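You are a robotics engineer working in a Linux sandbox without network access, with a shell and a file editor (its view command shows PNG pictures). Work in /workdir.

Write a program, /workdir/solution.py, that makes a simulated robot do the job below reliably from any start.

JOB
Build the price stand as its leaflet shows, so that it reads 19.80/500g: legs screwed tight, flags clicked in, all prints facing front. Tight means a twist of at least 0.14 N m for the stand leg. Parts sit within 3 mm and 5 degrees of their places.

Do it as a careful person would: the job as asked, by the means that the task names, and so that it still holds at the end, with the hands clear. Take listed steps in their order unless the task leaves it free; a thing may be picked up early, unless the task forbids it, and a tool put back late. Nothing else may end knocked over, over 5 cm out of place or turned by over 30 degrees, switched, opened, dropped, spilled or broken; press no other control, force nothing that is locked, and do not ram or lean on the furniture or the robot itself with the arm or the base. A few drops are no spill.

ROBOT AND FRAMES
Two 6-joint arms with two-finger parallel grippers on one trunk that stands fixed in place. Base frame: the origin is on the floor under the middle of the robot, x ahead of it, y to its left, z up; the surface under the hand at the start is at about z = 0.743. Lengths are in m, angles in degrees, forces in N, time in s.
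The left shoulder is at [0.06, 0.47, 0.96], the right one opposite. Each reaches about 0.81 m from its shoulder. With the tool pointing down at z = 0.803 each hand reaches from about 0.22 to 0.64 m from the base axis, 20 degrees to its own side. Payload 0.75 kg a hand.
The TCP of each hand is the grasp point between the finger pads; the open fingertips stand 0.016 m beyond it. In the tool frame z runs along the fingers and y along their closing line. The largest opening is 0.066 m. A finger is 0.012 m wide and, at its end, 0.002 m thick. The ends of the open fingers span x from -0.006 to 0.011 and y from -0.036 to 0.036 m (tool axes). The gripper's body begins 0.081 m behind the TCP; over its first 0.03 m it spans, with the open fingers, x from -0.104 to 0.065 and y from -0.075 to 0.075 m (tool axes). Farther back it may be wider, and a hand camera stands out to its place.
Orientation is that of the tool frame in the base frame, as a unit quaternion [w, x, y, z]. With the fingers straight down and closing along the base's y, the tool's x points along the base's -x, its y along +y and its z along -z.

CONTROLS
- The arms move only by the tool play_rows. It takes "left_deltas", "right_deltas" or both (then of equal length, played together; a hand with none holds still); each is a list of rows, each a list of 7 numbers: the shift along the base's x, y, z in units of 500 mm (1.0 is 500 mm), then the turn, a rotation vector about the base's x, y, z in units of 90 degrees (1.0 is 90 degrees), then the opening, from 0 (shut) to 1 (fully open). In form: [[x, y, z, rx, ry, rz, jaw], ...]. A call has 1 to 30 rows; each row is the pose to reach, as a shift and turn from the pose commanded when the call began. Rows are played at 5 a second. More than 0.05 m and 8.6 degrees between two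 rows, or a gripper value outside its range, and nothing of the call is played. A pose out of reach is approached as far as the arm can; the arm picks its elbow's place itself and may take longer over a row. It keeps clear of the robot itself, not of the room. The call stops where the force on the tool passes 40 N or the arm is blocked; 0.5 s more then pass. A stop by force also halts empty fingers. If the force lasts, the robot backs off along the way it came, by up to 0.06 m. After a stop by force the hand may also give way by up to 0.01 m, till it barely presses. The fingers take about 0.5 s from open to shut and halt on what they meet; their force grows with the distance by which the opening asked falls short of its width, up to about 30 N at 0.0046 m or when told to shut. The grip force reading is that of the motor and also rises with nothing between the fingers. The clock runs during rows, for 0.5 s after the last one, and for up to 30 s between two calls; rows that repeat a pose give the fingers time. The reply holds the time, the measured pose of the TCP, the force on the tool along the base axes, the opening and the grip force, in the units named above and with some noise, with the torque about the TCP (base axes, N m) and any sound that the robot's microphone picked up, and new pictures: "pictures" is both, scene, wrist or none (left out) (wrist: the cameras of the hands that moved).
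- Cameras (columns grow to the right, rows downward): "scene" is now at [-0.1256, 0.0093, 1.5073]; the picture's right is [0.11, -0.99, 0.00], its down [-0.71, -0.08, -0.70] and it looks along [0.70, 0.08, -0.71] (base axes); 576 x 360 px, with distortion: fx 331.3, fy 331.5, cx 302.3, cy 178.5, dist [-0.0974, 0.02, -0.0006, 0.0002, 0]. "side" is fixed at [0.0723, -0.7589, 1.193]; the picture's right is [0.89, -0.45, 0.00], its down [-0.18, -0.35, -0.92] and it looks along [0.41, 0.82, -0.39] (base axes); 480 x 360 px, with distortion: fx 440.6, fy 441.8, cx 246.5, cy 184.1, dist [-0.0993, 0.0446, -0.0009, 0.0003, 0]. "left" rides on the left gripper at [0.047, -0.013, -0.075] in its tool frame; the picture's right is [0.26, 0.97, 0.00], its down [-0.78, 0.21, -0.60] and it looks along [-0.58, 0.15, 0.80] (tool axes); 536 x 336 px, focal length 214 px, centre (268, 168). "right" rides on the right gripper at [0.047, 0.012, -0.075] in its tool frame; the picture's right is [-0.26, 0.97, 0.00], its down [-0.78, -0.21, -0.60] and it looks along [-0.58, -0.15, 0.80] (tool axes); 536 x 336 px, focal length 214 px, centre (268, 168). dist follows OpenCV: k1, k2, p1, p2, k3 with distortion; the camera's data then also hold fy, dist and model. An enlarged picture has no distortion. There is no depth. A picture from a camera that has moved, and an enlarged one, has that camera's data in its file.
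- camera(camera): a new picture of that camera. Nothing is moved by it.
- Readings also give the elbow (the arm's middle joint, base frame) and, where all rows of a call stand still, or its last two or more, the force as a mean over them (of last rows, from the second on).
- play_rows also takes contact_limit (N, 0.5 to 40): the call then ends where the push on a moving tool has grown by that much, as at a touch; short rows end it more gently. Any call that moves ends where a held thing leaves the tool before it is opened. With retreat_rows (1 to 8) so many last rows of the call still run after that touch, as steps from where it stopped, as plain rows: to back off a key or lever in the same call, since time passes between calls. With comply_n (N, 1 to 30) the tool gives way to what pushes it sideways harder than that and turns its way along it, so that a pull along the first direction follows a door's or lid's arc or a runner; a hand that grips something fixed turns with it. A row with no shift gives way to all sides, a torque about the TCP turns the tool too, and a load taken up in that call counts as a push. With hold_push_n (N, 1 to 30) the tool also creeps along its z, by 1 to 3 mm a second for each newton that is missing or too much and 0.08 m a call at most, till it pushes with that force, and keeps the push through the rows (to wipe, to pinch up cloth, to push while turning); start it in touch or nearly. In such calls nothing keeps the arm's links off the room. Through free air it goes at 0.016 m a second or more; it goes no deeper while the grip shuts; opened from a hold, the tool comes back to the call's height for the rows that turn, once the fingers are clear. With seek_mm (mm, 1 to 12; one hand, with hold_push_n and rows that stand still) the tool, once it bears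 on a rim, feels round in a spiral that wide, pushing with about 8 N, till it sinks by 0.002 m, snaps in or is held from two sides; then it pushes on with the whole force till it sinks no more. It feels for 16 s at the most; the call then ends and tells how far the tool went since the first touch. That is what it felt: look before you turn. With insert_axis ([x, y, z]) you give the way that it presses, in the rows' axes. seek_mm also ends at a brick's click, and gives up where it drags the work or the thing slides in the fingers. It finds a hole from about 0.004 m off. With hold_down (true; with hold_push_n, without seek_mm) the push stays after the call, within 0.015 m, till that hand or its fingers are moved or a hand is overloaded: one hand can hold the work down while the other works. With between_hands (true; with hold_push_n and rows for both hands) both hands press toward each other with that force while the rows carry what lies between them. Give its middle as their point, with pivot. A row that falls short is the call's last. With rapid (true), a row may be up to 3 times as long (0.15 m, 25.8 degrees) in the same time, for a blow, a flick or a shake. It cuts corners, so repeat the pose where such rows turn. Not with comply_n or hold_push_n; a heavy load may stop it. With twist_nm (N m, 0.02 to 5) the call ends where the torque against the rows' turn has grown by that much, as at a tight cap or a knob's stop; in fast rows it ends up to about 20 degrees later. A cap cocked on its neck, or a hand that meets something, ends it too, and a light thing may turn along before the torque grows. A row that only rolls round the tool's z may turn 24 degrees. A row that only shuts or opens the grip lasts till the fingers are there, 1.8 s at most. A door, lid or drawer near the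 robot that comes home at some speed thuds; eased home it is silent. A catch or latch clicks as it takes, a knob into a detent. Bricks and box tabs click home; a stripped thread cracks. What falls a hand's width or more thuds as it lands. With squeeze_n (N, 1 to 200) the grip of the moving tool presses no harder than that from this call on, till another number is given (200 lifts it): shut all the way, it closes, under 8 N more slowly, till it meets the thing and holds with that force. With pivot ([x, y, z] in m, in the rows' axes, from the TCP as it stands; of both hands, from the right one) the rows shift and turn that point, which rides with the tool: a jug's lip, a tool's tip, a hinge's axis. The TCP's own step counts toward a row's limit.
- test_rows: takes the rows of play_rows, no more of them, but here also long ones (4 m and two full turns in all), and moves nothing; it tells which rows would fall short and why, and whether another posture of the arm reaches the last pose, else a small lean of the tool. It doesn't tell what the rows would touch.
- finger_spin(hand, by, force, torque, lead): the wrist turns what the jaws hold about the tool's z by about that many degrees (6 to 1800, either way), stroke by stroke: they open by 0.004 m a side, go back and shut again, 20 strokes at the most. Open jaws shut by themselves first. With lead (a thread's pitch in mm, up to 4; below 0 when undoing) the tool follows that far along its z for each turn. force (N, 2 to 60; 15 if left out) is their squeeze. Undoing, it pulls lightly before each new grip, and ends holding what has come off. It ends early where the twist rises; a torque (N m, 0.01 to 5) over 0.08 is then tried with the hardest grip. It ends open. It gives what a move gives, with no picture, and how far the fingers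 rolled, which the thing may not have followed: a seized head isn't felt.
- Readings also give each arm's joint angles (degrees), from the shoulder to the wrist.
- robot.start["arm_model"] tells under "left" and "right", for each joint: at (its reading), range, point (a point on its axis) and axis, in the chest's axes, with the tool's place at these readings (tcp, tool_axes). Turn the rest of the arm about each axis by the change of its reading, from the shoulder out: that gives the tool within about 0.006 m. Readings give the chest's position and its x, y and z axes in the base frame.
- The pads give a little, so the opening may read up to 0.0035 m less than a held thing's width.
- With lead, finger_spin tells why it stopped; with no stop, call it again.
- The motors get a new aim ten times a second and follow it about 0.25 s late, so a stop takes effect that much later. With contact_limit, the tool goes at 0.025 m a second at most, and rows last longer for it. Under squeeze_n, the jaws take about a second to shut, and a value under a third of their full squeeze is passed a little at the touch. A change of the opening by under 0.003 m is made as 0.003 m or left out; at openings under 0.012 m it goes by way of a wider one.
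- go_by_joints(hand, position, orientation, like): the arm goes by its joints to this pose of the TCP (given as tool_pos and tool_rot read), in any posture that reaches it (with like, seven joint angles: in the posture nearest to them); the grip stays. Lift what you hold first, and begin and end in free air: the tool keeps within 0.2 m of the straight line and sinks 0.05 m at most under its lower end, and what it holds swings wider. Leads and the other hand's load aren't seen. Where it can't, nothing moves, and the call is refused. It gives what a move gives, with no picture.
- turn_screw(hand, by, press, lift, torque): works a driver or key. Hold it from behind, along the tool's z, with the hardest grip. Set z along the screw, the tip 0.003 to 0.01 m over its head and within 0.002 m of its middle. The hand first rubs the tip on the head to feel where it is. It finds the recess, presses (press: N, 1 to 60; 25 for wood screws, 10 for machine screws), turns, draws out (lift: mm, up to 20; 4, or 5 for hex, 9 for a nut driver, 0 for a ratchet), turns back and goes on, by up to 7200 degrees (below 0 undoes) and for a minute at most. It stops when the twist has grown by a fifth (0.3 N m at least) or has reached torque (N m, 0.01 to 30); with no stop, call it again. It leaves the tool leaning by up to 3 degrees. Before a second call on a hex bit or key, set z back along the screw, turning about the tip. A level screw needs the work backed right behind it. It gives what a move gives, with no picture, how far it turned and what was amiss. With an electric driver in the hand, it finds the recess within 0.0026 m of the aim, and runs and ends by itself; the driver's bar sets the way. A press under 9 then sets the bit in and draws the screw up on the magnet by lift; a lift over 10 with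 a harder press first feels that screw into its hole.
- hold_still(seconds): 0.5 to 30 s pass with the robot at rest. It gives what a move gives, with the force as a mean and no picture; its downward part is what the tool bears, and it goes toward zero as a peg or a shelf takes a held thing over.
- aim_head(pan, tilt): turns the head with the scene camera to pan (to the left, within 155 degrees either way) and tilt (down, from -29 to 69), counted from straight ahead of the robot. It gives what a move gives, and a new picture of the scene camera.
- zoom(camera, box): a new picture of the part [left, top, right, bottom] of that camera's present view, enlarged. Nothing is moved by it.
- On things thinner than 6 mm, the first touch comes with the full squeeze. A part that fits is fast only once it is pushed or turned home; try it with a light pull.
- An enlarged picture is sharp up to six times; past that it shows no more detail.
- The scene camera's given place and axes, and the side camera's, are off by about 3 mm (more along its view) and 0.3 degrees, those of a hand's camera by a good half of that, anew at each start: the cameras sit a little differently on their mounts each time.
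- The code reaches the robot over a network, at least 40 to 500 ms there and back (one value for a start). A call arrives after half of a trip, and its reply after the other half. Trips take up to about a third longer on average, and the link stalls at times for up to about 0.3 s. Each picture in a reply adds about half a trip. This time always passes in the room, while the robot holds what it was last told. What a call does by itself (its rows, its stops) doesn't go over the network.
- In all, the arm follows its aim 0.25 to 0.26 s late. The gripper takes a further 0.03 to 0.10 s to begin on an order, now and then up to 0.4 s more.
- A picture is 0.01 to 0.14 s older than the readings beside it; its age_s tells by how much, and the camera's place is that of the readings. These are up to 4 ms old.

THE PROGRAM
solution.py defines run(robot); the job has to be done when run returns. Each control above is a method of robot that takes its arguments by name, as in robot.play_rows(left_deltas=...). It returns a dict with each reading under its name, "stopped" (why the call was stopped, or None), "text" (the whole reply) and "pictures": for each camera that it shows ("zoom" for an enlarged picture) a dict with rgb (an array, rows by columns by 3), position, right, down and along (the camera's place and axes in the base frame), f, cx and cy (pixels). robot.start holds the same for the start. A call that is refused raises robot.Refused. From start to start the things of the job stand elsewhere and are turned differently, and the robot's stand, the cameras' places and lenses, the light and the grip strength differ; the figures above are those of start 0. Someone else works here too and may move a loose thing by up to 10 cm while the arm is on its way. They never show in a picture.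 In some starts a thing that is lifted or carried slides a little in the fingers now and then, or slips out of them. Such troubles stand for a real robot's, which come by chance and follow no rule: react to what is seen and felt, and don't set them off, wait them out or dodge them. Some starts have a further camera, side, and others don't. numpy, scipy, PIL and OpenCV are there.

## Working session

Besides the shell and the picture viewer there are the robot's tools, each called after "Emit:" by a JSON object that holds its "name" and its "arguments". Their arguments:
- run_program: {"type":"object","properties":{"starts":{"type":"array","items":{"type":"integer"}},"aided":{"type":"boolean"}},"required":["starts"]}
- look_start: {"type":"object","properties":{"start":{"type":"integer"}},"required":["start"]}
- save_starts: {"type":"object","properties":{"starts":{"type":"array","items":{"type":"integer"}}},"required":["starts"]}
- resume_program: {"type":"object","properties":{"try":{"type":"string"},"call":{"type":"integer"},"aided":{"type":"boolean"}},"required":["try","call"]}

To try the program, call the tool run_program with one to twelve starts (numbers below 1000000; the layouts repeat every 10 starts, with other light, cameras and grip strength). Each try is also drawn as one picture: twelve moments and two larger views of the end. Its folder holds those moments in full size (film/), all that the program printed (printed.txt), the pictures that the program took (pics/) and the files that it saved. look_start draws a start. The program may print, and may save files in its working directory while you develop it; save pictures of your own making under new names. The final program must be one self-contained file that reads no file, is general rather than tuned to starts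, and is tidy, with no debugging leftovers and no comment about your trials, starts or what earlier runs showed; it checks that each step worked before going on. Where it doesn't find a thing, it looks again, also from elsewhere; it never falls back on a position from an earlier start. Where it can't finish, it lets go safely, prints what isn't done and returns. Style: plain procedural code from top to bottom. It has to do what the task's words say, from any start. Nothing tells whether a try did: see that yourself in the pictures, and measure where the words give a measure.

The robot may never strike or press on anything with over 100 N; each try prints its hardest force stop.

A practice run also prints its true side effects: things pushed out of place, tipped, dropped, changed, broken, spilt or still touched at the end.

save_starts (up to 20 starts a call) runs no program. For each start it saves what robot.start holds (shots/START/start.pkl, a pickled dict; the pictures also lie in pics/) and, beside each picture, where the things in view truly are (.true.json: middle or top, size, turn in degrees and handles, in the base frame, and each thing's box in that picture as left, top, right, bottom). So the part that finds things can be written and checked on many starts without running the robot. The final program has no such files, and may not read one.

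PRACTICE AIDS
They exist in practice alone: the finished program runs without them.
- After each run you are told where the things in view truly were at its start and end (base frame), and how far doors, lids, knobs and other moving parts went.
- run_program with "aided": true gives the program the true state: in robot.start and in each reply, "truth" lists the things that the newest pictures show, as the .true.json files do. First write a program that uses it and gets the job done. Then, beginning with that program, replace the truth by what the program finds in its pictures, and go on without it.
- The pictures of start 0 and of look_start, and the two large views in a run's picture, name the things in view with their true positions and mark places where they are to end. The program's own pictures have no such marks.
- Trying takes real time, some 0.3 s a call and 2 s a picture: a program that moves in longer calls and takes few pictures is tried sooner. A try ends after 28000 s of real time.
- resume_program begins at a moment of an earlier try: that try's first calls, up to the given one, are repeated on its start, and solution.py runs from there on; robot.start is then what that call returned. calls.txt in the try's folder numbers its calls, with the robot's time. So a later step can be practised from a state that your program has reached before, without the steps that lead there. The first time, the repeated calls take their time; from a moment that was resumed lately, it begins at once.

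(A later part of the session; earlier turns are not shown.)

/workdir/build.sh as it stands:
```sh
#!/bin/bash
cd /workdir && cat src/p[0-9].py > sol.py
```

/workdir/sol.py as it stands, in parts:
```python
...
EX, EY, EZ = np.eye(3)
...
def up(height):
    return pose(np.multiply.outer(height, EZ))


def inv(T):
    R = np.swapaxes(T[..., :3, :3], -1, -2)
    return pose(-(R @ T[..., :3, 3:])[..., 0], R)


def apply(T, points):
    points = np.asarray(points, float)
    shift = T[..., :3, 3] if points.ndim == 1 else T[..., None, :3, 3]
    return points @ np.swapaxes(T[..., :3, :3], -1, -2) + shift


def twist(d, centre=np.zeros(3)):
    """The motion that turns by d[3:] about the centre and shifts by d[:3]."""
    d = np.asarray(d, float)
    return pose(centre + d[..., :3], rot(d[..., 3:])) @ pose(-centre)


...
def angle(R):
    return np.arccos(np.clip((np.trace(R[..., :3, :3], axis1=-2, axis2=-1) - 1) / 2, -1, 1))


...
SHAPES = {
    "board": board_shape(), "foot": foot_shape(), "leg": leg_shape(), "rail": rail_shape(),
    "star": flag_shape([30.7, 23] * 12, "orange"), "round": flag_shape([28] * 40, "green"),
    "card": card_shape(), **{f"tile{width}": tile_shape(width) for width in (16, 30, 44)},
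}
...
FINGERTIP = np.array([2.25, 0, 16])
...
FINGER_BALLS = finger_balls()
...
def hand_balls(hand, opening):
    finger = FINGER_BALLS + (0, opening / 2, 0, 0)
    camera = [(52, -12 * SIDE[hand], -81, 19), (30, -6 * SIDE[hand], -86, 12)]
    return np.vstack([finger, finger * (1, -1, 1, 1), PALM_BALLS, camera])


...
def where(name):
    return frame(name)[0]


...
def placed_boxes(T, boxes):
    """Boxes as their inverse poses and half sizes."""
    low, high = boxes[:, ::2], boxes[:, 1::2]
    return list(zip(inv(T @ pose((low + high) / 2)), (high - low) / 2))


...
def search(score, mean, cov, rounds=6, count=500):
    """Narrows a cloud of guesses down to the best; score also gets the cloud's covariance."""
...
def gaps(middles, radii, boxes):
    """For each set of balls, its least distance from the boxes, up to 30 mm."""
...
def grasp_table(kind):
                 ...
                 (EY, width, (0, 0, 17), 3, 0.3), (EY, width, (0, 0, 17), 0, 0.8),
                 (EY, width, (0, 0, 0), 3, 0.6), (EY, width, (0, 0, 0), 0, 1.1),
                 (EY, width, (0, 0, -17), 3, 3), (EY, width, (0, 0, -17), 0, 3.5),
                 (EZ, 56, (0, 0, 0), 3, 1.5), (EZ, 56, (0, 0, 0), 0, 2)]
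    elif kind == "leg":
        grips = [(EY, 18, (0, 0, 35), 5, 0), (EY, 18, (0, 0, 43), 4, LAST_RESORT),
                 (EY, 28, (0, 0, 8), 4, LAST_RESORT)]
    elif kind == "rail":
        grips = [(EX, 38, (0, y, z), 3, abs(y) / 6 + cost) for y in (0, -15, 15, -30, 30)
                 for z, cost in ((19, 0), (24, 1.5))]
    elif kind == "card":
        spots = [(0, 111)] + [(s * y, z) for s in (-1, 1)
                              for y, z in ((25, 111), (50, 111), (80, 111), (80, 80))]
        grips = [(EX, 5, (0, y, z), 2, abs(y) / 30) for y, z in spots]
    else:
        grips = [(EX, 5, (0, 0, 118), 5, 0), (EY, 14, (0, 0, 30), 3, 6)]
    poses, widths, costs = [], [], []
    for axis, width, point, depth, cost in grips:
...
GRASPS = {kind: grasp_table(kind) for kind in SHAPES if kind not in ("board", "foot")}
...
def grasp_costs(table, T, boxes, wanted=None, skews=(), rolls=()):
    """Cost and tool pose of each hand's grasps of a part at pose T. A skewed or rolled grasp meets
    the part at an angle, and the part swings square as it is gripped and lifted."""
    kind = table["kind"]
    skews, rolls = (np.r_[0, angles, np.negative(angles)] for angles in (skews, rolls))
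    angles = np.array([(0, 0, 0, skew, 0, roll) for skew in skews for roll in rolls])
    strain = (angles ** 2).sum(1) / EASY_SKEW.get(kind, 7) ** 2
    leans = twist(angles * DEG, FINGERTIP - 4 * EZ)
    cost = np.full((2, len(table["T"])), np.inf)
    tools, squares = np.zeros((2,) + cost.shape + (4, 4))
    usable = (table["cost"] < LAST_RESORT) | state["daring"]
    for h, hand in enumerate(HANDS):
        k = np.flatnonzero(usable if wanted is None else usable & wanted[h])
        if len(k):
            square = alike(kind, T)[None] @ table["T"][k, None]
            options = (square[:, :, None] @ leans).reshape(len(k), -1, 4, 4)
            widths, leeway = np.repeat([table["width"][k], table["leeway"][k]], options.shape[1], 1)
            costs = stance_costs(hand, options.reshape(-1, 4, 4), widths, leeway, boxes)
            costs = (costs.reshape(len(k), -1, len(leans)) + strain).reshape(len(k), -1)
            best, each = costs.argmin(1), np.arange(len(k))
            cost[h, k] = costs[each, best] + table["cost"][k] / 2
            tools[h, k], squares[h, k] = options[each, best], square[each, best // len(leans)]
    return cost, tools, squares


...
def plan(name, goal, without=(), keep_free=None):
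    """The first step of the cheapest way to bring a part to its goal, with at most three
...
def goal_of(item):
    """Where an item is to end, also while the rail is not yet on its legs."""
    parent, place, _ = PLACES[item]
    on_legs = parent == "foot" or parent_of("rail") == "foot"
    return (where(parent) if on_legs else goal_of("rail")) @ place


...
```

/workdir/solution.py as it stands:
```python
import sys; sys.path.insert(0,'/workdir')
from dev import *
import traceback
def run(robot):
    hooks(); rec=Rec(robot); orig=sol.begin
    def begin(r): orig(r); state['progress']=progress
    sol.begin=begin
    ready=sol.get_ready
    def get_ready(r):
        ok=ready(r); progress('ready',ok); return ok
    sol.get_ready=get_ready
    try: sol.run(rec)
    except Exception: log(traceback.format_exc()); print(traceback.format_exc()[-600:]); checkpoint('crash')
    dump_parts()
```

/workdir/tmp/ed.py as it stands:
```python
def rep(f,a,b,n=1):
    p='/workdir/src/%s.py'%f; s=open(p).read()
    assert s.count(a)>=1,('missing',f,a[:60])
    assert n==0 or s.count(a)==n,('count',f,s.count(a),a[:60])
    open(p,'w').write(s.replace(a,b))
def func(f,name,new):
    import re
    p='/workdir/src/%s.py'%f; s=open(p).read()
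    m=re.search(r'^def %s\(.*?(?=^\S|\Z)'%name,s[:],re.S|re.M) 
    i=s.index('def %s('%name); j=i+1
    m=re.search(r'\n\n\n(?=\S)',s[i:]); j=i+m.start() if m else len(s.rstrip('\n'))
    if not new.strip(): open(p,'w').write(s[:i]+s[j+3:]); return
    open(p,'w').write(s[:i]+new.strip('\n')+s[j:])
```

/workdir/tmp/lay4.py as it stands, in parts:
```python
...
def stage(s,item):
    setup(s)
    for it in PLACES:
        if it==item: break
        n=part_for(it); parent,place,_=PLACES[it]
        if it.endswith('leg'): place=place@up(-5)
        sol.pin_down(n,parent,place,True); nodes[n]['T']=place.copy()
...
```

View /workdir/tmp/end.png

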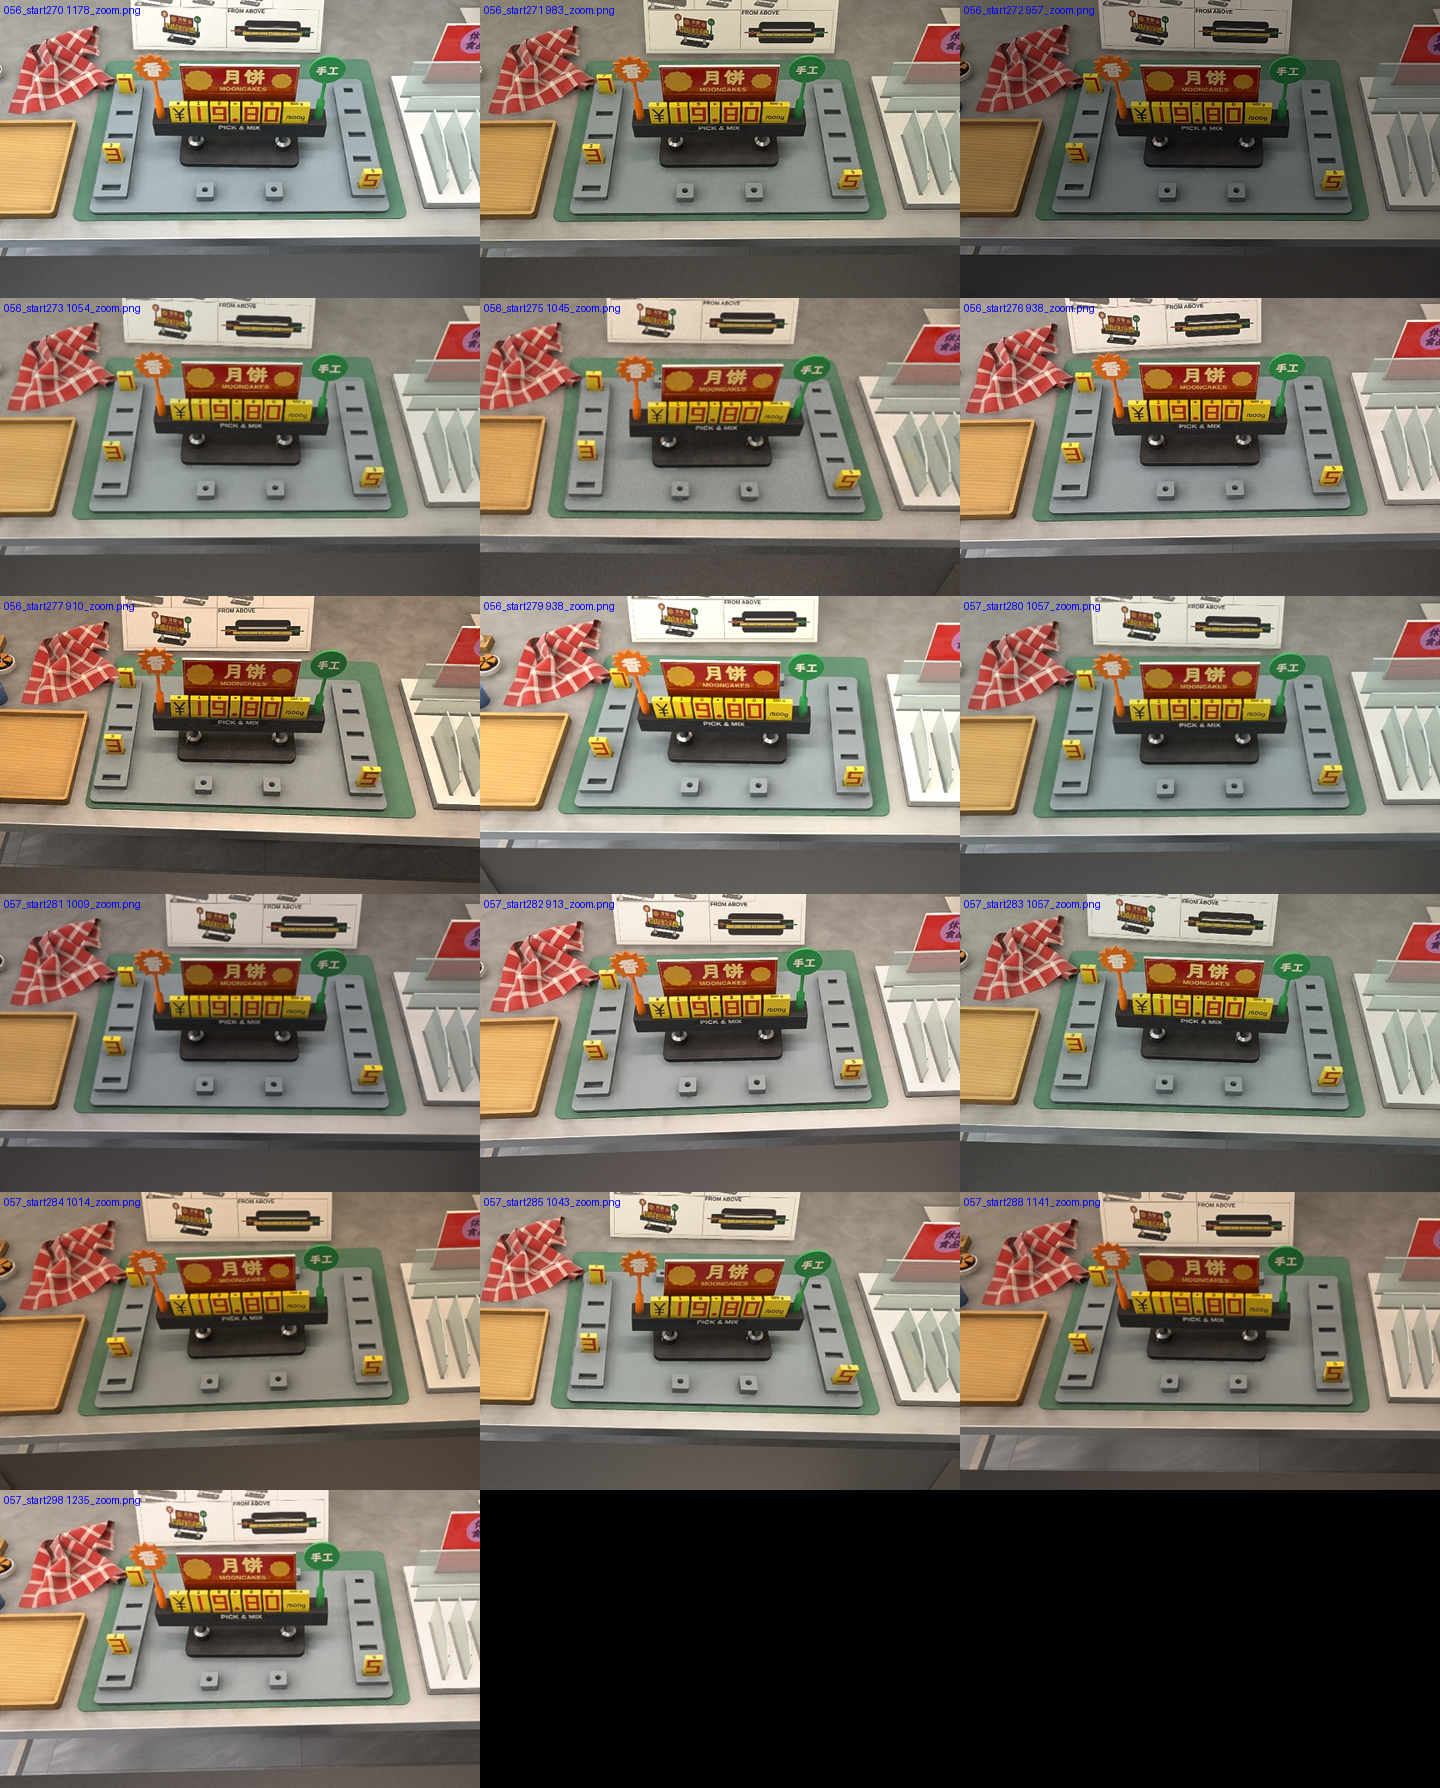

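```bash
cd /workdir; grep -B14 -A22 "lose rail" runs/057_start284/log.txt | cut -c1-175; echo; grep -B8 -A12 "lose rail" runs/057_start288/log.txt | cut -c1-175
```

```text
CHECKPOINT right leg 360
# 360 t=608 fit rail
## 360 t=608 plan rail [-23.7  -0.8  62.    0.    0.    0.1]
## 360 plan -> {hand=left tool=[  76.7    4.6   30.8 -122.8  119.4  -30.3] width=38 cost=3.41 target=[-23.7  -0.8  62.    0.    0.    0.1] final=True} cpu 0
## 360 t=608 grip rail {hand=left tool=[  76.7    4.6   30.8 -122.8  119.4  -30.3] width=38 cost=3.41 target=[-23.7  -0.8  62.    0.    0.    0.1] final=True} <function carry_
  move 361 left 5 miss [1.7 1.4 0.1] open 47.3  trim [0. 0. 0.] 
  look 363 scene board 0.94 foot 1.00 card 0.93 star 0.89 round 0.92 leg_0 0.88 leg_1 0.91 tile44 0.86 tile30_0 0.97 tile30_1 0.95 tile30_2 0.97 tile16 0.78 *rail 0.97
  look 364 left board 0.99 foot 0.97 card 0.61 tile30_0 0.80 tile30_3 0.96 tile30_5 0.77 *rail 0.79
  move 365 left 5 miss [0.5 0.3 2.3] open 47.3  trim [-1.1 -0.9  0.3] 
  look 366 scene board 0.92 foot 1.00 card 0.93 star 0.89 round 0.92 leg_0 0.87 leg_1 0.92 tile44 0.80 tile30_1 0.98 tile30_2 0.97 tile16 0.79 *rail 0.97
  look 367 left board 0.99 foot 0.95 card 1.00 tile30_3 0.96 tile30_5 0.84 *rail 0.89
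  move 368 left 3 miss [6.6 2.5 9.4] open 47.6  trim [-1.  -0.8 -0.7] 
  look 369 scene board 0.91 foot 1.00 card 0.94 star 0.89 round 0.93 leg_0 0.87 leg_1 0.75 tile44 0.84 tile30_1 0.97 tile30_2 0.97 tile16 0.79 *rail 0.46
  look 370 left board 0.78 foot 0.98 card 1.00 tile30_5 0.72 *rail 0.29
### 370 t=618 lose rail
   TEXT 371 stopped in row 3 (left hand): the held thing left the tool; the commanded pose is now the measured one
  move 371 left 6 miss [  7.1  -5.8 -26.5] open 46.9  trim [-4.  -1.9 -3.9] STOPPED
## 371 grip -> False cpu 1
## 371 t=620 survey
  move 373 left 17 miss [2.2 0.2 0.8] open 46.9  trim [0. 0. 0.] 
  look 376 scene board 0.97 leg_0 0.68 tile30_0 0.96 *card 0.86
  look 377 scene board 0.88 foot 0.99 card 0.78 star 0.85 round 0.91 leg_0 0.86 leg_1 0.73 tile44 0.85 tile30_0 0.87 tile30_1 0.83 tile30_2 0.86 tile16 0.86
### 378 t=625 adopt {kind=rail rest=lying mark=1.78}
## 378 survey -> None cpu 1
## 378 t=625 plan rail [-23.8  -0.7  62.    0.    0.    0.2]
## 378 plan -> {hand=left tool=[  76.8    4.1   30.4 -123.1  119.3  -29.5] width=38 cost=3.42 target=[-23.8  -0.7  62.    0.    0.    0.2] final=True} cpu 0
## 378 t=625 grip rail {hand=left tool=[  76.8    4.1   30.4 -123.1  119.3  -29.5] width=38 cost=3.42 target=[-23.8  -0.7  62.    0.    0.    0.2] final=True} <function carry_
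  move 379 left 14 miss [-2.6  0.5 -0.1] open 46.9  trim [0. 0. 0.] 
  look 381 scene board 0.93 foot 1.00 card 0.78 star 0.91 round 0.94 leg_0 0.88 leg_1 0.85 tile44 0.89 tile30_0 0.94 tile30_1 0.88 tile30_2 0.94 tile16 0.79 *rail 0.97
  look 382 left board 0.98 foot 0.96 card 0.67 tile30_0 0.86 tile30_3 0.94 tile30_5 0.82 *rail 0.77
  move 383 left 5 miss [-0.1 -0.8 -0. ] open 46.9  trim [ 1.4 -0.2  0.1] 
  look 384 scene board 0.92 foot 1.00 card 0.80 star 0.92 round 0.94 leg_0 0.88 leg_1 0.92 tile44 0.89 tile30_1 0.98 tile30_2 0.94 tile16 0.81 *rail 0.97
  look 385 left board 0.99 foot 0.96 card 1.00 tile30_3 0.87 tile30_5 0.86 *rail 0.86
  move 386 left 3 miss [-1.1  0.6 -0.4] open 46.9  trim [0.5 0.4 0.3] 
  look 387 scene board 0.91 foot 1.00 card 0.81 star 0.91 round 0.94 leg_0 0.87 leg_1 0.83 tile44 0.87 tile30_1 0.93 tile30_2 0.93 tile16 0.81 *rail 0.98
  look 388 left board 0.98 foot 0.97 card 1.00 tile30_5 0.80 *rail 0.83
## 389 grip -> True cpu 1

CHECKPOINT right leg 466
# 466 t=784 fit rail
## 466 t=784 plan rail [-26.1   1.2  62.    0.    0.   -1. ]
## 466 plan -> {hand=left tool=[ 73.9 -25.   30.5  97.5 108.5 -10.5] width=38 cost=9.84 target=[ 45. 140.   0.  -0.  -0. -90.] final=False} cpu 0
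## 466 t=784 grip rail {hand=left tool=[ 73.9 -25.   30.5  97.5 108.5 -10.5] width=38 cost=9.84 target=[ 45. 140.   0.  -0.  -0. -90.] final=False} <function carry_out.<locals
  move 467 left 12 miss [-0.4  1.1 -0.9] open 46.8  trim [0. 0. 0.] 
  look 469 scene board 0.90 foot 1.00 leg_0 0.74 leg_1 0.84 *card 0.77
  look 470 scene board 0.74 foot 0.99 card 0.90 star 0.93 round 0.88 leg_0 0.78 leg_1 0.81 tile16 0.78 *rail 0.35
### 470 t=789 lose rail
## 470 grip -> False cpu 1
## 470 t=789 survey
  move 471 left 15 miss [ 0.1  0.6 -0.7] open 46.8  trim [0. 0. 0.] 
  look 474 scene board 0.91 foot 0.99 card 0.70 star 0.89 round 0.95 leg_0 0.76 leg_1 0.70 tile44 0.78 tile30_0 0.90 tile30_1 0.85 tile30_5 0.81 tile16 0.91
### 475 t=794 adopt {kind=rail rest=lying mark=1.83}
## 475 survey -> None cpu 1
## 475 t=794 plan rail [-26.2   1.3  62.    0.    0.   -1. ]
## 475 plan -> {hand=left tool=[ 70.8   5.8  30.9 102.8 110.5 -19.2] width=38 cost=8.74 target=[ 45. 140.   0.  -0.  -0. -90.] final=False} cpu 0
## 475 t=794 grip rail {hand=left tool=[ 70.8   5.8  30.9 102.8 110.5 -19.2] width=38 cost=8.74 target=[ 45. 140.   0.  -0.  -0. -90.] final=False} <function carry_out.<locals
  move 476 left 15 miss [-0.8 -1.2  0.5] open 46.8  trim [0. 0. 0.] 
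  look 478 scene board 0.89 foot 0.99 card 0.78 star 0.94 round 0.94 leg_0 0.77 leg_1 0.78 tile44 0.99 tile30_0 0.99 tile30_1 0.95 tile30_5 0.96 tile16 0.80 *rail 0.96
  look 479 left board 0.94 foot 0.56 card 0.90 tile30_7 0.73 tile16 0.66 *rail 0.95
```

```bash
cd /workdir; grep -h "grip rail" -A12 runs/05[67]_*/log.txt | grep "left 3 miss\|right 3 miss" | cut -c1-60; cd tmp; cat > e.py <<'EOF'
from ed import *
rep('p4','''    leans = twist(angles * DEG, FINGERTIP - 4 * EZ)''','''    leans = twist(angles * DEG, FINGERTIP - (9 if kind == "rail" else 4) * EZ)''')
EOF
python3 e.py; cd ..; cat > tmp/a.py <<'EOF'
from lay4 import *
for s in range(30,40):
    stage(s,'rail'); p=plan('rail',goal_of('rail'))
    sk=angle(inv(p['tool'])@p['square'])/DEG; g=inv(where('rail'))@p['square']; t=inv(where('rail'))@p['tool']
    own=placed_boxes(np.eye(4),SHAPES['rail']['boxes']); b=hand_balls('left',47)[:2*len(FINGER_BALLS)]; n=len(FINGER_BALLS)
    way=t@up(-np.arange(0,30,1.0))
    m=[gaps(apply(way,x[:,:3]),x[:,3],own) for x in (b[:n],b[n:])]
    print(s,'c%.1f sk%.0f tip z %.0f'%(p['cost'],sk,apply(g,FINGERTIP)[2]),[(round(x.min(),1),int(x.argmin())) for x in m],'F'*p['final'],flush=True)
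EOF
timeout 300 ./py tmp/a.py 0
```

```text
  move 317 right 3 miss [0.3 0.7 2.3] open 47.3  trim [ 0.5 
  move 327 right 3 miss [ 1.1 -0.4  1. ] open 47.4  trim [-0
  move 330 left 3 miss [ 0.6 -0.7  2. ] open 47.5  trim [ 0.
  move 289 right 3 miss [ 0.4 -0.6 -0.1] open 47.5  trim [-0
  move 376 right 3 miss [ 1.4 -0.7 -0.9] open 46.8  trim [-1
  move 289 right 3 miss [-0.6  0.3  2.6] open 47.3  trim [-0
  move 333 right 3 miss [-1.2 -1.  -0.5] open 47.4  trim [-0
  move 374 left 3 miss [0.4 1.8 0.1] open 47.3  trim [ 1.  -
  move 317 right 3 miss [-0.8 -0.4  0.1] open 47.3  trim [-0
  move 355 right 3 miss [-0.4 -1.   0.4] open 46.5  trim [ 0
  move 343 left 3 miss [-1.1  0.5  0. ] open 47.3  trim [ 0.
  move 261 right 3 miss [ 1.3 -0.  -0.5] open 47.5  trim [-1
  move 368 left 3 miss [6.6 2.5 9.4] open 47.6  trim [-1.  -
  move 386 left 3 miss [-1.1  0.6 -0.4] open 46.9  trim [0.5
  move 386 right 3 miss [ 0.1 -0.4  1.3] open 46.8  trim [-0
  move 483 left 3 miss [ 0.5  0.3 -0.1] open 46.8  trim [ 0.
  move 515 left 3 miss [ 0.2 -0.   1.5] open 47.2  trim [ 0.
  move 515 left 3 miss [ 0.4 -0.2  0.9] open 46.7  trim [-0.
  move 547 left 3 miss [-0.5  0.2 -2.2] open 46.9  trim [-0.
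30 c4.1 sk18 tip z 16 [(np.float64(2.5), 13), (np.float64(1.4), 0)] F
31 c4.2 sk18 tip z 16 [(np.float64(1.8), 15), (np.float64(1.4), 0)] F
32 c3.8 sk18 tip z 16 [(np.float64(1.4), 0), (np.float64(2.5), 13)] F
33 c4.0 sk18 tip z 16 [(np.float64(2.5), 13), (np.float64(1.4), 0)] F
34 c3.4 sk18 tip z 16 [(np.float64(1.4), 0), (np.float64(3.0), 11)] F
35 c3.4 sk18 tip z 16 [(np.float64(3.0), 11), (np.float64(1.4), 0)] F
36 c4.2 sk18 tip z 16 [(np.float64(1.8), 15), (np.float64(1.4), 0)] F
37 c2.1 sk10 tip z 16 [(np.float64(3.4), 0), (np.float64(3.1), 18)] F
38 c9.9 sk18 tip z 16 [(np.float64(1.9), 15), (np.float64(1.4), 0)] 
39 c3.5 sk18 tip z 16 [(np.float64(1.4), 0), (np.float64(3.0), 11)] F
```

```bash
cd /workdir; grep -h "way_out rail" -A2 runs/05[2-7]_*/log.txt | grep -o "open [0-9.]*" | sort | uniq -c | tr '\n' ' '; cat > tmp/a.py <<'EOF'
from lay4 import *
import re
src=open('/workdir/sol.py').read()
t0=dict(GRASPS['rail']); k=np.abs(apply(t0['T'],FINGERTIP-3*EZ)[:,2]-19)<0.1
t0={a:(b[k] if a!='kind' else b) for a,b in t0.items()}
f=re.search(r'def grasp_costs.*?\n\n\n',src,re.S).group(0)
for z,piv in ((24,4),(19,4),(19,9),(21,7),(21,8)):
  exec(f.replace('(9 if kind','(%d if kind'%piv),sol.__dict__); GRASPS['rail']=dict(t0,T=up(z-19)@t0['T']); out=[]
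  for s in (30,31,34):
    stage(s,'rail'); p=plan('rail',goal_of('rail')); t=inv(where('rail'))@p['tool']
    own=placed_boxes(np.eye(4),SHAPES['rail']['boxes']); b=hand_balls('left',47)[:2*len(FINGER_BALLS)]; n=len(FINGER_BALLS)
    m=[gaps(apply(t@up(-np.arange(0,30,1.0)),x[:,:3]),x[:,3],own) for x in (b[:n],b[n:])]
    out.append(' '.join('%.1f@%d'%(x.min(),x.argmin()) for x in m))
  print(z,piv,' | '.join(out),flush=True)
EOF
timeout 300 ./py tmp/a.py 0
```

```text
      1 open 37.4       2 open 37.6       1 open 37.8       1 open 38.5       2 open 38.8       1 open 38.9       1 open 39.0       2 open 39.2       3 open 39.4       2 open 39.5       2 open 39.6       6 open 39.7       2 open 39.8       5 open 40.0       2 open 40.1       2 open 40.2       2 open 40.5 24 4 2.6@8 3.0@0 | 2.6@8 3.0@0 | 3.0@0 3.0@6
19 4 1.0@13 3.0@0 | 1.0@13 3.0@0 | 3.0@0 1.5@11
19 9 2.5@13 1.4@0 | 1.8@15 1.4@0 | 1.4@0 3.0@11
21 7 2.6@11 2.0@0 | 2.6@11 2.0@0 | 2.0@0 3.0@9
21 8 2.9@11 1.7@0 | 2.9@11 1.7@0 | 1.7@0 3.3@9
```

```bash
cd /workdir/tmp; cat > e.py <<'EOF'
from ed import *
rep('p4','''(9 if kind == "rail" else 4)''','''(7 if kind == "rail" else 4)''')
rep('p4','''        grips = [(EX, 38, (0, y, z), 3, abs(y) / 6 + cost) for y in (0, -15, 15, -30, 30)
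                 for z, cost in ((19, 0), (24, 1.5))]''','''        grips = [(EX, 38, (0, y, 21), 3, abs(y) / 6) for y in (0, -15, 15, -30, 30)]''')
EOF
python3 e.py; cd ..; ./build.sh; diff <(cat tmp/src_ctx15a/p*.py) <(cat src/p*.py); (timeout 560 ./py tmp/logic.py 38 31 > tmp/o1.txt 2>&1 & sleep 3; timeout 560 ./py tmp/logic.py 37 34 36 > tmp/o2.txt 2>&1; wait); cat tmp/o1.txt tmp/o2.txt; grep -A12 "clear_way rail" runs/057_start298/log.txt | cut -c1-200 | head -30; grep "part " runs/057_start298/log.txt | sed -n 35,51p
```

```text
1278a1279
> LAST_RESORT = 12
1294c1295,1296
<         grips = [(EY, 18, (0, 0, 35), 5, 0)]
---
>         grips = [(EY, 18, (0, 0, 35), 5, 0), (EY, 18, (0, 0, 43), 4, LAST_RESORT),
>                  (EY, 28, (0, 0, 8), 4, LAST_RESORT)]
1296c1298
<         grips = [(EX, 38, (0, y, 24), 3, abs(y) / 6) for y in (0, -15, 15, -30, 30)]
---
>         grips = [(EX, 38, (0, y, 21), 3, abs(y) / 6) for y in (0, -15, 15, -30, 30)]
1363c1365
<     leans = twist(angles * DEG, FINGERTIP - 4 * EZ)
---
>     leans = twist(angles * DEG, FINGERTIP - (7 if kind == "rail" else 4) * EZ)
1365a1368
>     usable = (table["cost"] < LAST_RESORT) | state["daring"]
1367c1370
<         k = np.arange(cost.shape[1]) if wanted is None else np.flatnonzero(wanted[h])
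---
>         k = np.flatnonzero(usable if wanted is None else usable & wanted[h])
1428c1431
<     free = np.outer([not arms[hand]["held"] for hand in HANDS], np.ones(len(table["T"])))
---
>     free = np.outer([not arms[hand]["held"] for hand in HANDS], np.ones(len(table["T"]), bool))
2646c2649
<     for _ in range(30):
---
>     for steps in range(30):
2652c2655
<         state["daring"] = setbacks >= 1
---
>         state["daring"] = setbacks >= 1 or steps > 14
38 r l l w0.2 w0.3 leftl r w0.2 w0.3 right l l rail r l yuan l one l nine r l point l eight r r r zero l weigh l card l G3/14 star r G3/28 round l r click S strai [] 39s
31 l l w0.2 w0.3 leftl r r w0.2 w0.3 right r rail r l yuan r l l l l one r nine r point l eight r zero l weigh r card l G3/14 star r G3/28 round l r click S strai [] 61s
37 l w0.2 w0.3 leftl r w0.2 w0.3 right r rail r yuan l one r nine r point l l eight r zero l r weigh r card l G3/14 star r G3/32 round l r click S strai [] 19s
34 l w0.2 w0.3 leftl l l r r w0.2 w0.3 right l rail l yuan l one r r l nine r l point l eight l zero l weigh l card l G3/14 star r G3/28 round l r click S strai [] 41s
36 l w0.2 w0.3 leftl r w0.2 w0.3 right r rail r r yuan l one l nine r point l eight r r r zero l weigh r card l G3/14 star r G3/28 round l r click S strai [] 33s
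## 477 t=951 clear_way rail rail
### 477 t=951 plan rail [-26.3   2.3  62.    0.    0.   -1.2] [card star round tile30 5]
### 477 plan -> {hand=left tool=[  75.4  -21.    28.7  118.  -110.1   41.2] width=38 cost=7.64 target=[-15. 150.   0.  -0.  -0. -90.] final=False} cpu 1
### 477 t=951 plan rail [-26.3   2.3  62.    0.    0.   -1.2] [card]
### 477 plan -> None cpu 1
### 477 t=951 plan rail [-26.3   2.3  62.    0.    0.   -1.2] [star]
### 477 plan -> None cpu 1
### 477 t=951 plan rail [-26.3   2.3  62.    0.    0.   -1.2] [round]
### 477 plan -> None cpu 1
### 477 t=951 plan rail [-26.3   2.3  62.    0.    0.   -1.2] [tile30 5]
### 477 plan -> None cpu 1
### 477 t=951 plan rail [-26.3   2.3  62.    0.    0.   -1.2] [tile16]
### 477 plan -> None cpu 1
   part card board [140.4   0.    0.5   0.    0.2   0. ]  
   part star board [-124.8   60.2   16.5    0.1   -0.2    0.1]  
   part round board [-124.7  -60.1   16.6   -0.    -0.2    0.1]  
   part rail board [  77.9  -29.3   -0.3    0.7    0.1 -178.6]  
   part foot board [-26.3   2.3   0.    0.    0.   -1.2]  
   part tile16 board [ 115.7 -225.3   28.8   -0.2    0.9   -1.8]  point
   part tile44 board [  0.1 225.2  28.9   0.   -0.6  -0.6]  weight
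   part tile30 0 board [-57.9 225.4  29.    0.1  -0.6  -0.4]  three
   part tile30 1 board [115.8 225.4  29.1   0.   -0.3  -0.1]  seven
   part tile30 2 board [-115.7 -225.4   29.    -0.    -0.8    0. ]  five
   part tile30 3 board [102.3 178.5  27.6  -0.3  -0.4  95.3]  one
   part tile30 4 board [-157.1  209.4   27.8    0.     0.2  174.4]  eight
   part tile30 5 board [-134.7 -110.1   27.6    0.2    0.1   89.6]  nine
   part tile30 6 board [ -12.6 -275.7   19.1   -1.     0.2  137.9]  yuan
   part tile30 7 board [  62.2 -299.1    4.9    7.4   82.4  -36. ]  zero
   part leg 0 foot [  0.2 -80.4  12.7  -0.   -0.7 -14.9]  
   part leg 1 foot [ -0.2  80.3  12.4   0.    0.1 -60. ]  
```

```bash
cd /workdir; ./build.sh; cp -r src tmp/src_ctx15b; (timeout 1700 ./py tmp/lay.py r 100 150 2 > tmp/l1.txt 2>&1 & sleep 3; timeout 1700 ./py tmp/lay.py r 101 150 2 > tmp/l2.txt 2>&1; wait)
```

```text
Still running in the background as job /tmp/bash_jobs.1000/97a3aabe17a3 (pid 22373).
```

```bash
cd /workdir; cat tmp/l1.txt tmp/l2.txt | cut -c1-200
```

```text
100 ok grips 19  B(455,-110) rL(-109,-138) yua(187,-112) one(-26,-150) nin(123,277) eig(-41,152) zer(-186,-234) 24s
102 ok grips 25  B(505,-10) rail(72,14,179) rL(-92,-158) yua(129,-159) one(8,155) nin(-188,140L) eig(-88,94) zer(-0,-154L) 53s
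104 ok grips 18  B(455,-40) rL(-101,-144) yua(-50,-139) one(195,157) nin(-21,-166) eig(-189,187) zer(-198,-205) 27s
106 ok grips 20  B(455,-10) lL(-115,151) rL(-127,-163) yua(201,-249) one(-150,-17) nin(-18,158) eig(-194,17) zer(199,251L) 25s
108 FAIL eight grips 12  B(455,90) rL(-99,-137) yua(-145,-181) one(203,-204L) nin(-24,-157) eig(204,39L) zer(-196,-130) 142s
110 ok grips 19  B(455,-10) rL(-88,-170) yua(175,-241) one(177,197) nin(182,-96) eig(-106,-121) zer(30,-149) 24s
112 ok grips 22  B(505,40) rail(83,16,-179) lL(-91,141) rL(-104,-153) yua(137,150) one(-22,168) nin(3,-137) eig(138,-153) zer(-200,176) 38s
114 ok grips 17  B(455,90) rL(-103,-170) yua(-185,-25) one(-146,5) nin(-132,116) eig(190,254) zer(-191,257) 20s
116 ok grips 20  B(505,-10) rail(72,-22,-0) lL(-88,136) rL(-86,-153) yua(-197,-37) one(-35,-141) nin(-91,-48) eig(193,-272) zer(205,-232) 24s
118 ok grips 17  B(455,-10) yua(-97,7) one(-201,-158) nin(86,-170) eig(-6,156) zer(0,-277) 15s
120 ok grips 16  B(455,-60) lL(-86,138) yua(193,-244) one(-89,280) nin(-193,134) eig(-201,-307) zer(-192,181) 18s
122 FAIL one grips 33  B(455,-60) lL(-98,158) yua(137,-147) one(197,-114) nin(-191,-159) eig(-131,-4) zer(178,161) 254s
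124 ok grips 17  B(455,40) lL(-114,145) rL(-111,-159) yua(148,270) one(193,141) nin(-198,8) eig(-196,-62) zer(-195,93) 19s
126 ok grips 19  B(505,-110) rail(68,13,-2) yua(-129,-99) one(-186,-315) nin(-201,-131) eig(-60,-136) zer(-205,15L) 38s
128 ok grips 15  B(455,40) lL(-81,145) rL(-115,-149) yua(-205,95) one(198,-268) nin(-197,-199) eig(-200,177) zer(-144,170) 17s
130 ok grips 19  B(455,-40) yua(178,-240) one(195,-81) nin(-39,-163) eig(186,192) zer(141,147) 45s
132 ok grips 22  B(505,-60) rail(82,-30,0) lL(-89,167) rL(-114,-142) yua(-136,-107) one(-29,-134) nin(-2,-166) eig(-190,-86) zer(-190,242) 39s
134 ok grips 19  B(455,-40) lL(-96,144) rL(-118,-147) yua(-127,-24) one(182,131) nin(-201,-16L) eig(-199,-68) zer(173,257) 39s
136 ok grips 19  B(505,-10) rail(73,-19,-2) lL(-92,159) yua(-127,-106) one(-146,112) nin(-201,-143L) eig(-205,8) zer(-191,127) 37s
138 ok grips 17  B(455,40) yua(-192,-81) one(131,-158) nin(34,163) eig(-125,4) zer(-142,-116) 26s
140 ok grips 18  B(455,-10) lL(-127,167) yua(197,211) one(132,160) nin(-186,30) eig(-199,69) zer(197,-160) 29s
142 ok grips 16  B(505,-10) rail(76,19,1) yua(14,159) one(-202,76) nin(25,-143) eig(135,-153) zer(-193,34) 19s
144 ok grips 15  B(455,-40) yua(-194,-102) one(-191,128) nin(-187,-28) eig(182,179) zer(182,-225) 19s
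146 ok grips 19  B(455,-10) lL(-90,152) rL(-110,-167) yua(190,233) one(-204,29) nin(27,-159) eig(-205,261L) zer(204,-260) 49s
148 ok grips 17  B(455,-10) lL(-111,135) rL(-114,-153) yua(-191,-191) one(127,170) nin(180,180) eig(-144,-126) zer(19,137) 24s
101 ok grips 17  B(455,-10) rL(-103,-149) yua(193,193) one(187,159) nin(-17,152) eig(202,-182) zer(-66,-301) 14s
103 ok grips 19  B(455,-110) yua(-201,57L) one(-199,201) nin(-138,122) eig(-100,109) zer(34,167) 29s
105 ok grips 18  B(455,90) yua(188,-187) one(-193,53) nin(200,85) eig(-105,-14) zer(-193,161) 23s
107 ok grips 19  B(455,90) lL(-84,145) rL(-116,-164) yua(-199,260) one(195,-217) nin(-101,16) eig(-182,224) zer(109,-169) 27s
109 ok grips 17  B(455,-40) yua(-128,-13) one(-196,175) nin(41,-104) eig(204,-306) zer(183,-206) 21s
111 ok grips 17  B(505,40) rail(76,-25,-2) rL(-117,-152) yua(-190,-18) one(-201,-93) nin(46,165) eig(33,126) zer(-63,-282) 19s
113 ok grips 20  B(505,40) rail(61,25,178) yua(199,274) one(27,-157) nin(-149,-276) eig(-204,-38) zer(-31,-155) 26s
115 ok grips 17  B(455,-60) yua(-202,-318) one(-67,-301) nin(-139,-141) eig(-98,100) zer(195,-212) 17s
117 ok grips 17  B(455,-60) yua(-91,-117) one(145,-138) nin(-196,-36) eig(189,-195) zer(-50,-272) 17s
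119 ok grips 17  B(455,-10) lL(-82,156) yua(194,195) one(-188,-180) nin(-88,-32) eig(-184,-115) zer(-131,-128) 14s
121 ok grips 17  B(455,-40) rL(-95,-146) yua(-199,-159) one(-118,108) nin(-194,103) eig(-185,163) zer(188,-62) 24s
123 ok grips 17  B(455,-10) rL(-116,-139) yua(-204,-88) one(-0,143) nin(-203,141) eig(-144,131) zer(-131,-13) 20s
125 FAIL nine grips 6  B(455,-110) yua(-193,163) one(177,-204) nin(189,-27) eig(26,145) zer(-33,149) 14s
127 ok grips 19  B(505,-10) rail(65,23,2) rL(-82,-164) yua(-203,-270) one(2,-162) nin(202,257) eig(-135,5) zer(-145,-99) 26s
129 ok grips 20  B(455,-60) lL(-94,149) yua(131,154) one(43,-153) nin(202,-123) eig(-30,166) zer(-89,-94) 25s
131 ok grips 19  B(455,-40) lL(-110,144) yua(115,167) one(-191,24) nin(180,-101) eig(-34,153) zer(11,-149) 18s
133 FAIL nine grips 8  B(455,-110) lL(-111,159) yua(-186,140) one(-202,-196) nin(201,-36) eig(-55,146) zer(-37,-150) 15s
135 ok grips 17  B(455,90) lL(-93,154) yua(138,-139) one(-182,-319) nin(-60,164) eig(-181,287) zer(-18,-175) 20s
137 ok grips 22  B(455,-60) rL(-90,-172) yua(-204,233L) one(-184,-87) nin(-189,-151) eig(136,-283) zer(193,187L) 64s
139 ok grips 19  B(455,40) lL(-105,133) rL(-82,-155) yua(-193,261) one(-6,-161) nin(-192,-188) eig(190,-261) zer(-90,-50) 24s
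141 ok grips 21  B(455,40) lL(-87,164) yua(6,167) one(192,-176) nin(29,-171) eig(-202,-60) zer(-181,188) 33s
143 ok grips 16  B(455,-10) lL(-114,158) yua(-187,8) one(-144,-27) nin(-200,-121) eig(198,268) zer(175,189) 25s
145 ok grips 17  B(455,-110) yua(-193,-319) one(175,-132) nin(-37,-150) eig(-192,84) zer(190,-223) 35s
147 ok grips 19  B(455,-10) yua(-32,150) one(-198,125) nin(-123,-17) eig(133,170) zer(173,160) 43s
149 ok grips 22  B(505,40) rail(72,-30,179) lL(-115,139) rL(-114,-161) yua(-60,159) one(18,-162) nin(-187,-42) eig(-187,-219) zer(113,276) 37s
```

```bash
cd /workdir; cat tmp/lay.py; cat build.sh; wc -l src/*.py
```

```text
"""dry runs of the planner on wholly random layouts: lay.py first last step | seeds"""
from logic import *
import logic
def gap(kind,T,boxes):
    pts=apply(T,OUTLINES[kind][:,:3])
    return min(np.linalg.norm(np.maximum(np.abs(apply(B,pts))-h,0),axis=1).min() for B,h in boxes)
def scatter(r):
    bx=505 if r.random()<0.2 else 455; by=r.choice([-110,-60,-40,-10,-10,40,90])
    nodes['base']['T']=pose((-bx,-by,-751))@twist(np.r_[r.normal(0,3.5,2),r.normal(0,1.5),0,0,r.normal(0,0.4)*DEG])
    for h in HANDS: nodes[h+' joints']['T']=nodes[h+' joints']['T']+r.normal(0,0.15,6)*DEG
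    names={i:part_for(i) for i in ('rail','left leg','right leg','yuan','one','nine','eight','zero')}
    for k,n in enumerate(names.values()):
        if n!='rail': nodes[n]['T']=pose((2000,100*k,0))
    out=['B(%d,%d)'%(bx,by)]
    for i,n in names.items():
        kind=parts[n]['kind']
        boxes=[(T,h) for T,h in solids([n])+placed_boxes(np.eye(4),SURROUNDINGS) if inv(T)[2,3]+h@np.abs(T[:3,2])>1]
        for _ in range(2000):
            if i=='rail':
                T=pose((80,0,0)); tag=''
                if bx>500: T=pose((80+r.uniform(-25,3),r.uniform(-30,30),0))@turn(EZ,(r.normal(0,1.5)+180*(r.random()<0.5))*DEG); tag='rail(%.0f,%.0f,%.0f)'%(*T[:2,3],six(T)[5])
            elif 'leg' in i:
                s=1 if i[0]=='l' else -1; T=pose((-100,155*s,0)); tag=''
                if r.random()<0.6:
                    T=pose((-100+r.uniform(-27,20),s*(155+r.uniform(-23,22)),0))@turn(EZ,r.uniform(0,7))@resting_poses('leg')[1]; tag='%sL(%.0f,%.0f)'%(i[0],*apply(T,(0,0,30))[:2])
            else:
                lying=r.random()<0.2; p=np.array([r.uniform(-205,205),r.uniform(-320,290),0])
                T=pose(p)@turn(EZ,r.uniform(0,7))@(up(5)@turn(EY,r.choice([90,-90])*DEG) if lying else up(28))
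                z=terrain(apply(T,SHAPES[kind]['corners']),['board'])
                if np.ptp(z)>0.1 or z[0]>1: continue
                T=up(z[0])@T; tag='%s(%.0f,%.0f%s)'%(i[:3],*p[:2],'L'*lying)
                base=apply(inv(where('base')),p)
                if min(np.linalg.norm((base-shoulder(h))[:2]) for h in HANDS)>690: continue
            if gap(kind,T,boxes)>(12 if kind.startswith('tile') else 4) and overlap(kind,T,boxes)<0: nodes[n]['T']=T; out.append(tag); break
    return [o for o in out if o]
def one(seed):
    os.makedirs('/workdir/tmp/w/l%d'%seed,exist_ok=True); os.chdir('/workdir/tmp/w/l%d'%seed); open('log.txt','w'); setup(33); OUT.clear(); t=time.time(); LEAN[0]=0
    mv=scatter(np.random.default_rng(seed)); checkpoint('ready')
    try: res=sol.build()
    except Exception: res=traceback.format_exc()[-700:]
    if res: checkpoint('end')
    print(seed,'ok' if not res else 'FAIL '+str(res[0] if isinstance(res,list) else res),'grips',sum(o in('l','r') for o in OUT),'T?'*OUT.count('T?'),' '.join(mv),'%.0fs'%(time.time()-t),flush=True)
if __name__=='__main__':
    for seed in (range(*map(int,sys.argv[2:])) if sys.argv[1]=='r' else map(int,sys.argv[1:])): one(seed)
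#!/bin/bash
cd /workdir && cat src/p[0-9].py > sol.py
   362 src/p1.py
   625 src/p2.py
   286 src/p3.py
   203 src/p4.py
   449 src/p5.py
   558 src/p6.py
   269 src/p7.py
  2752 total
```

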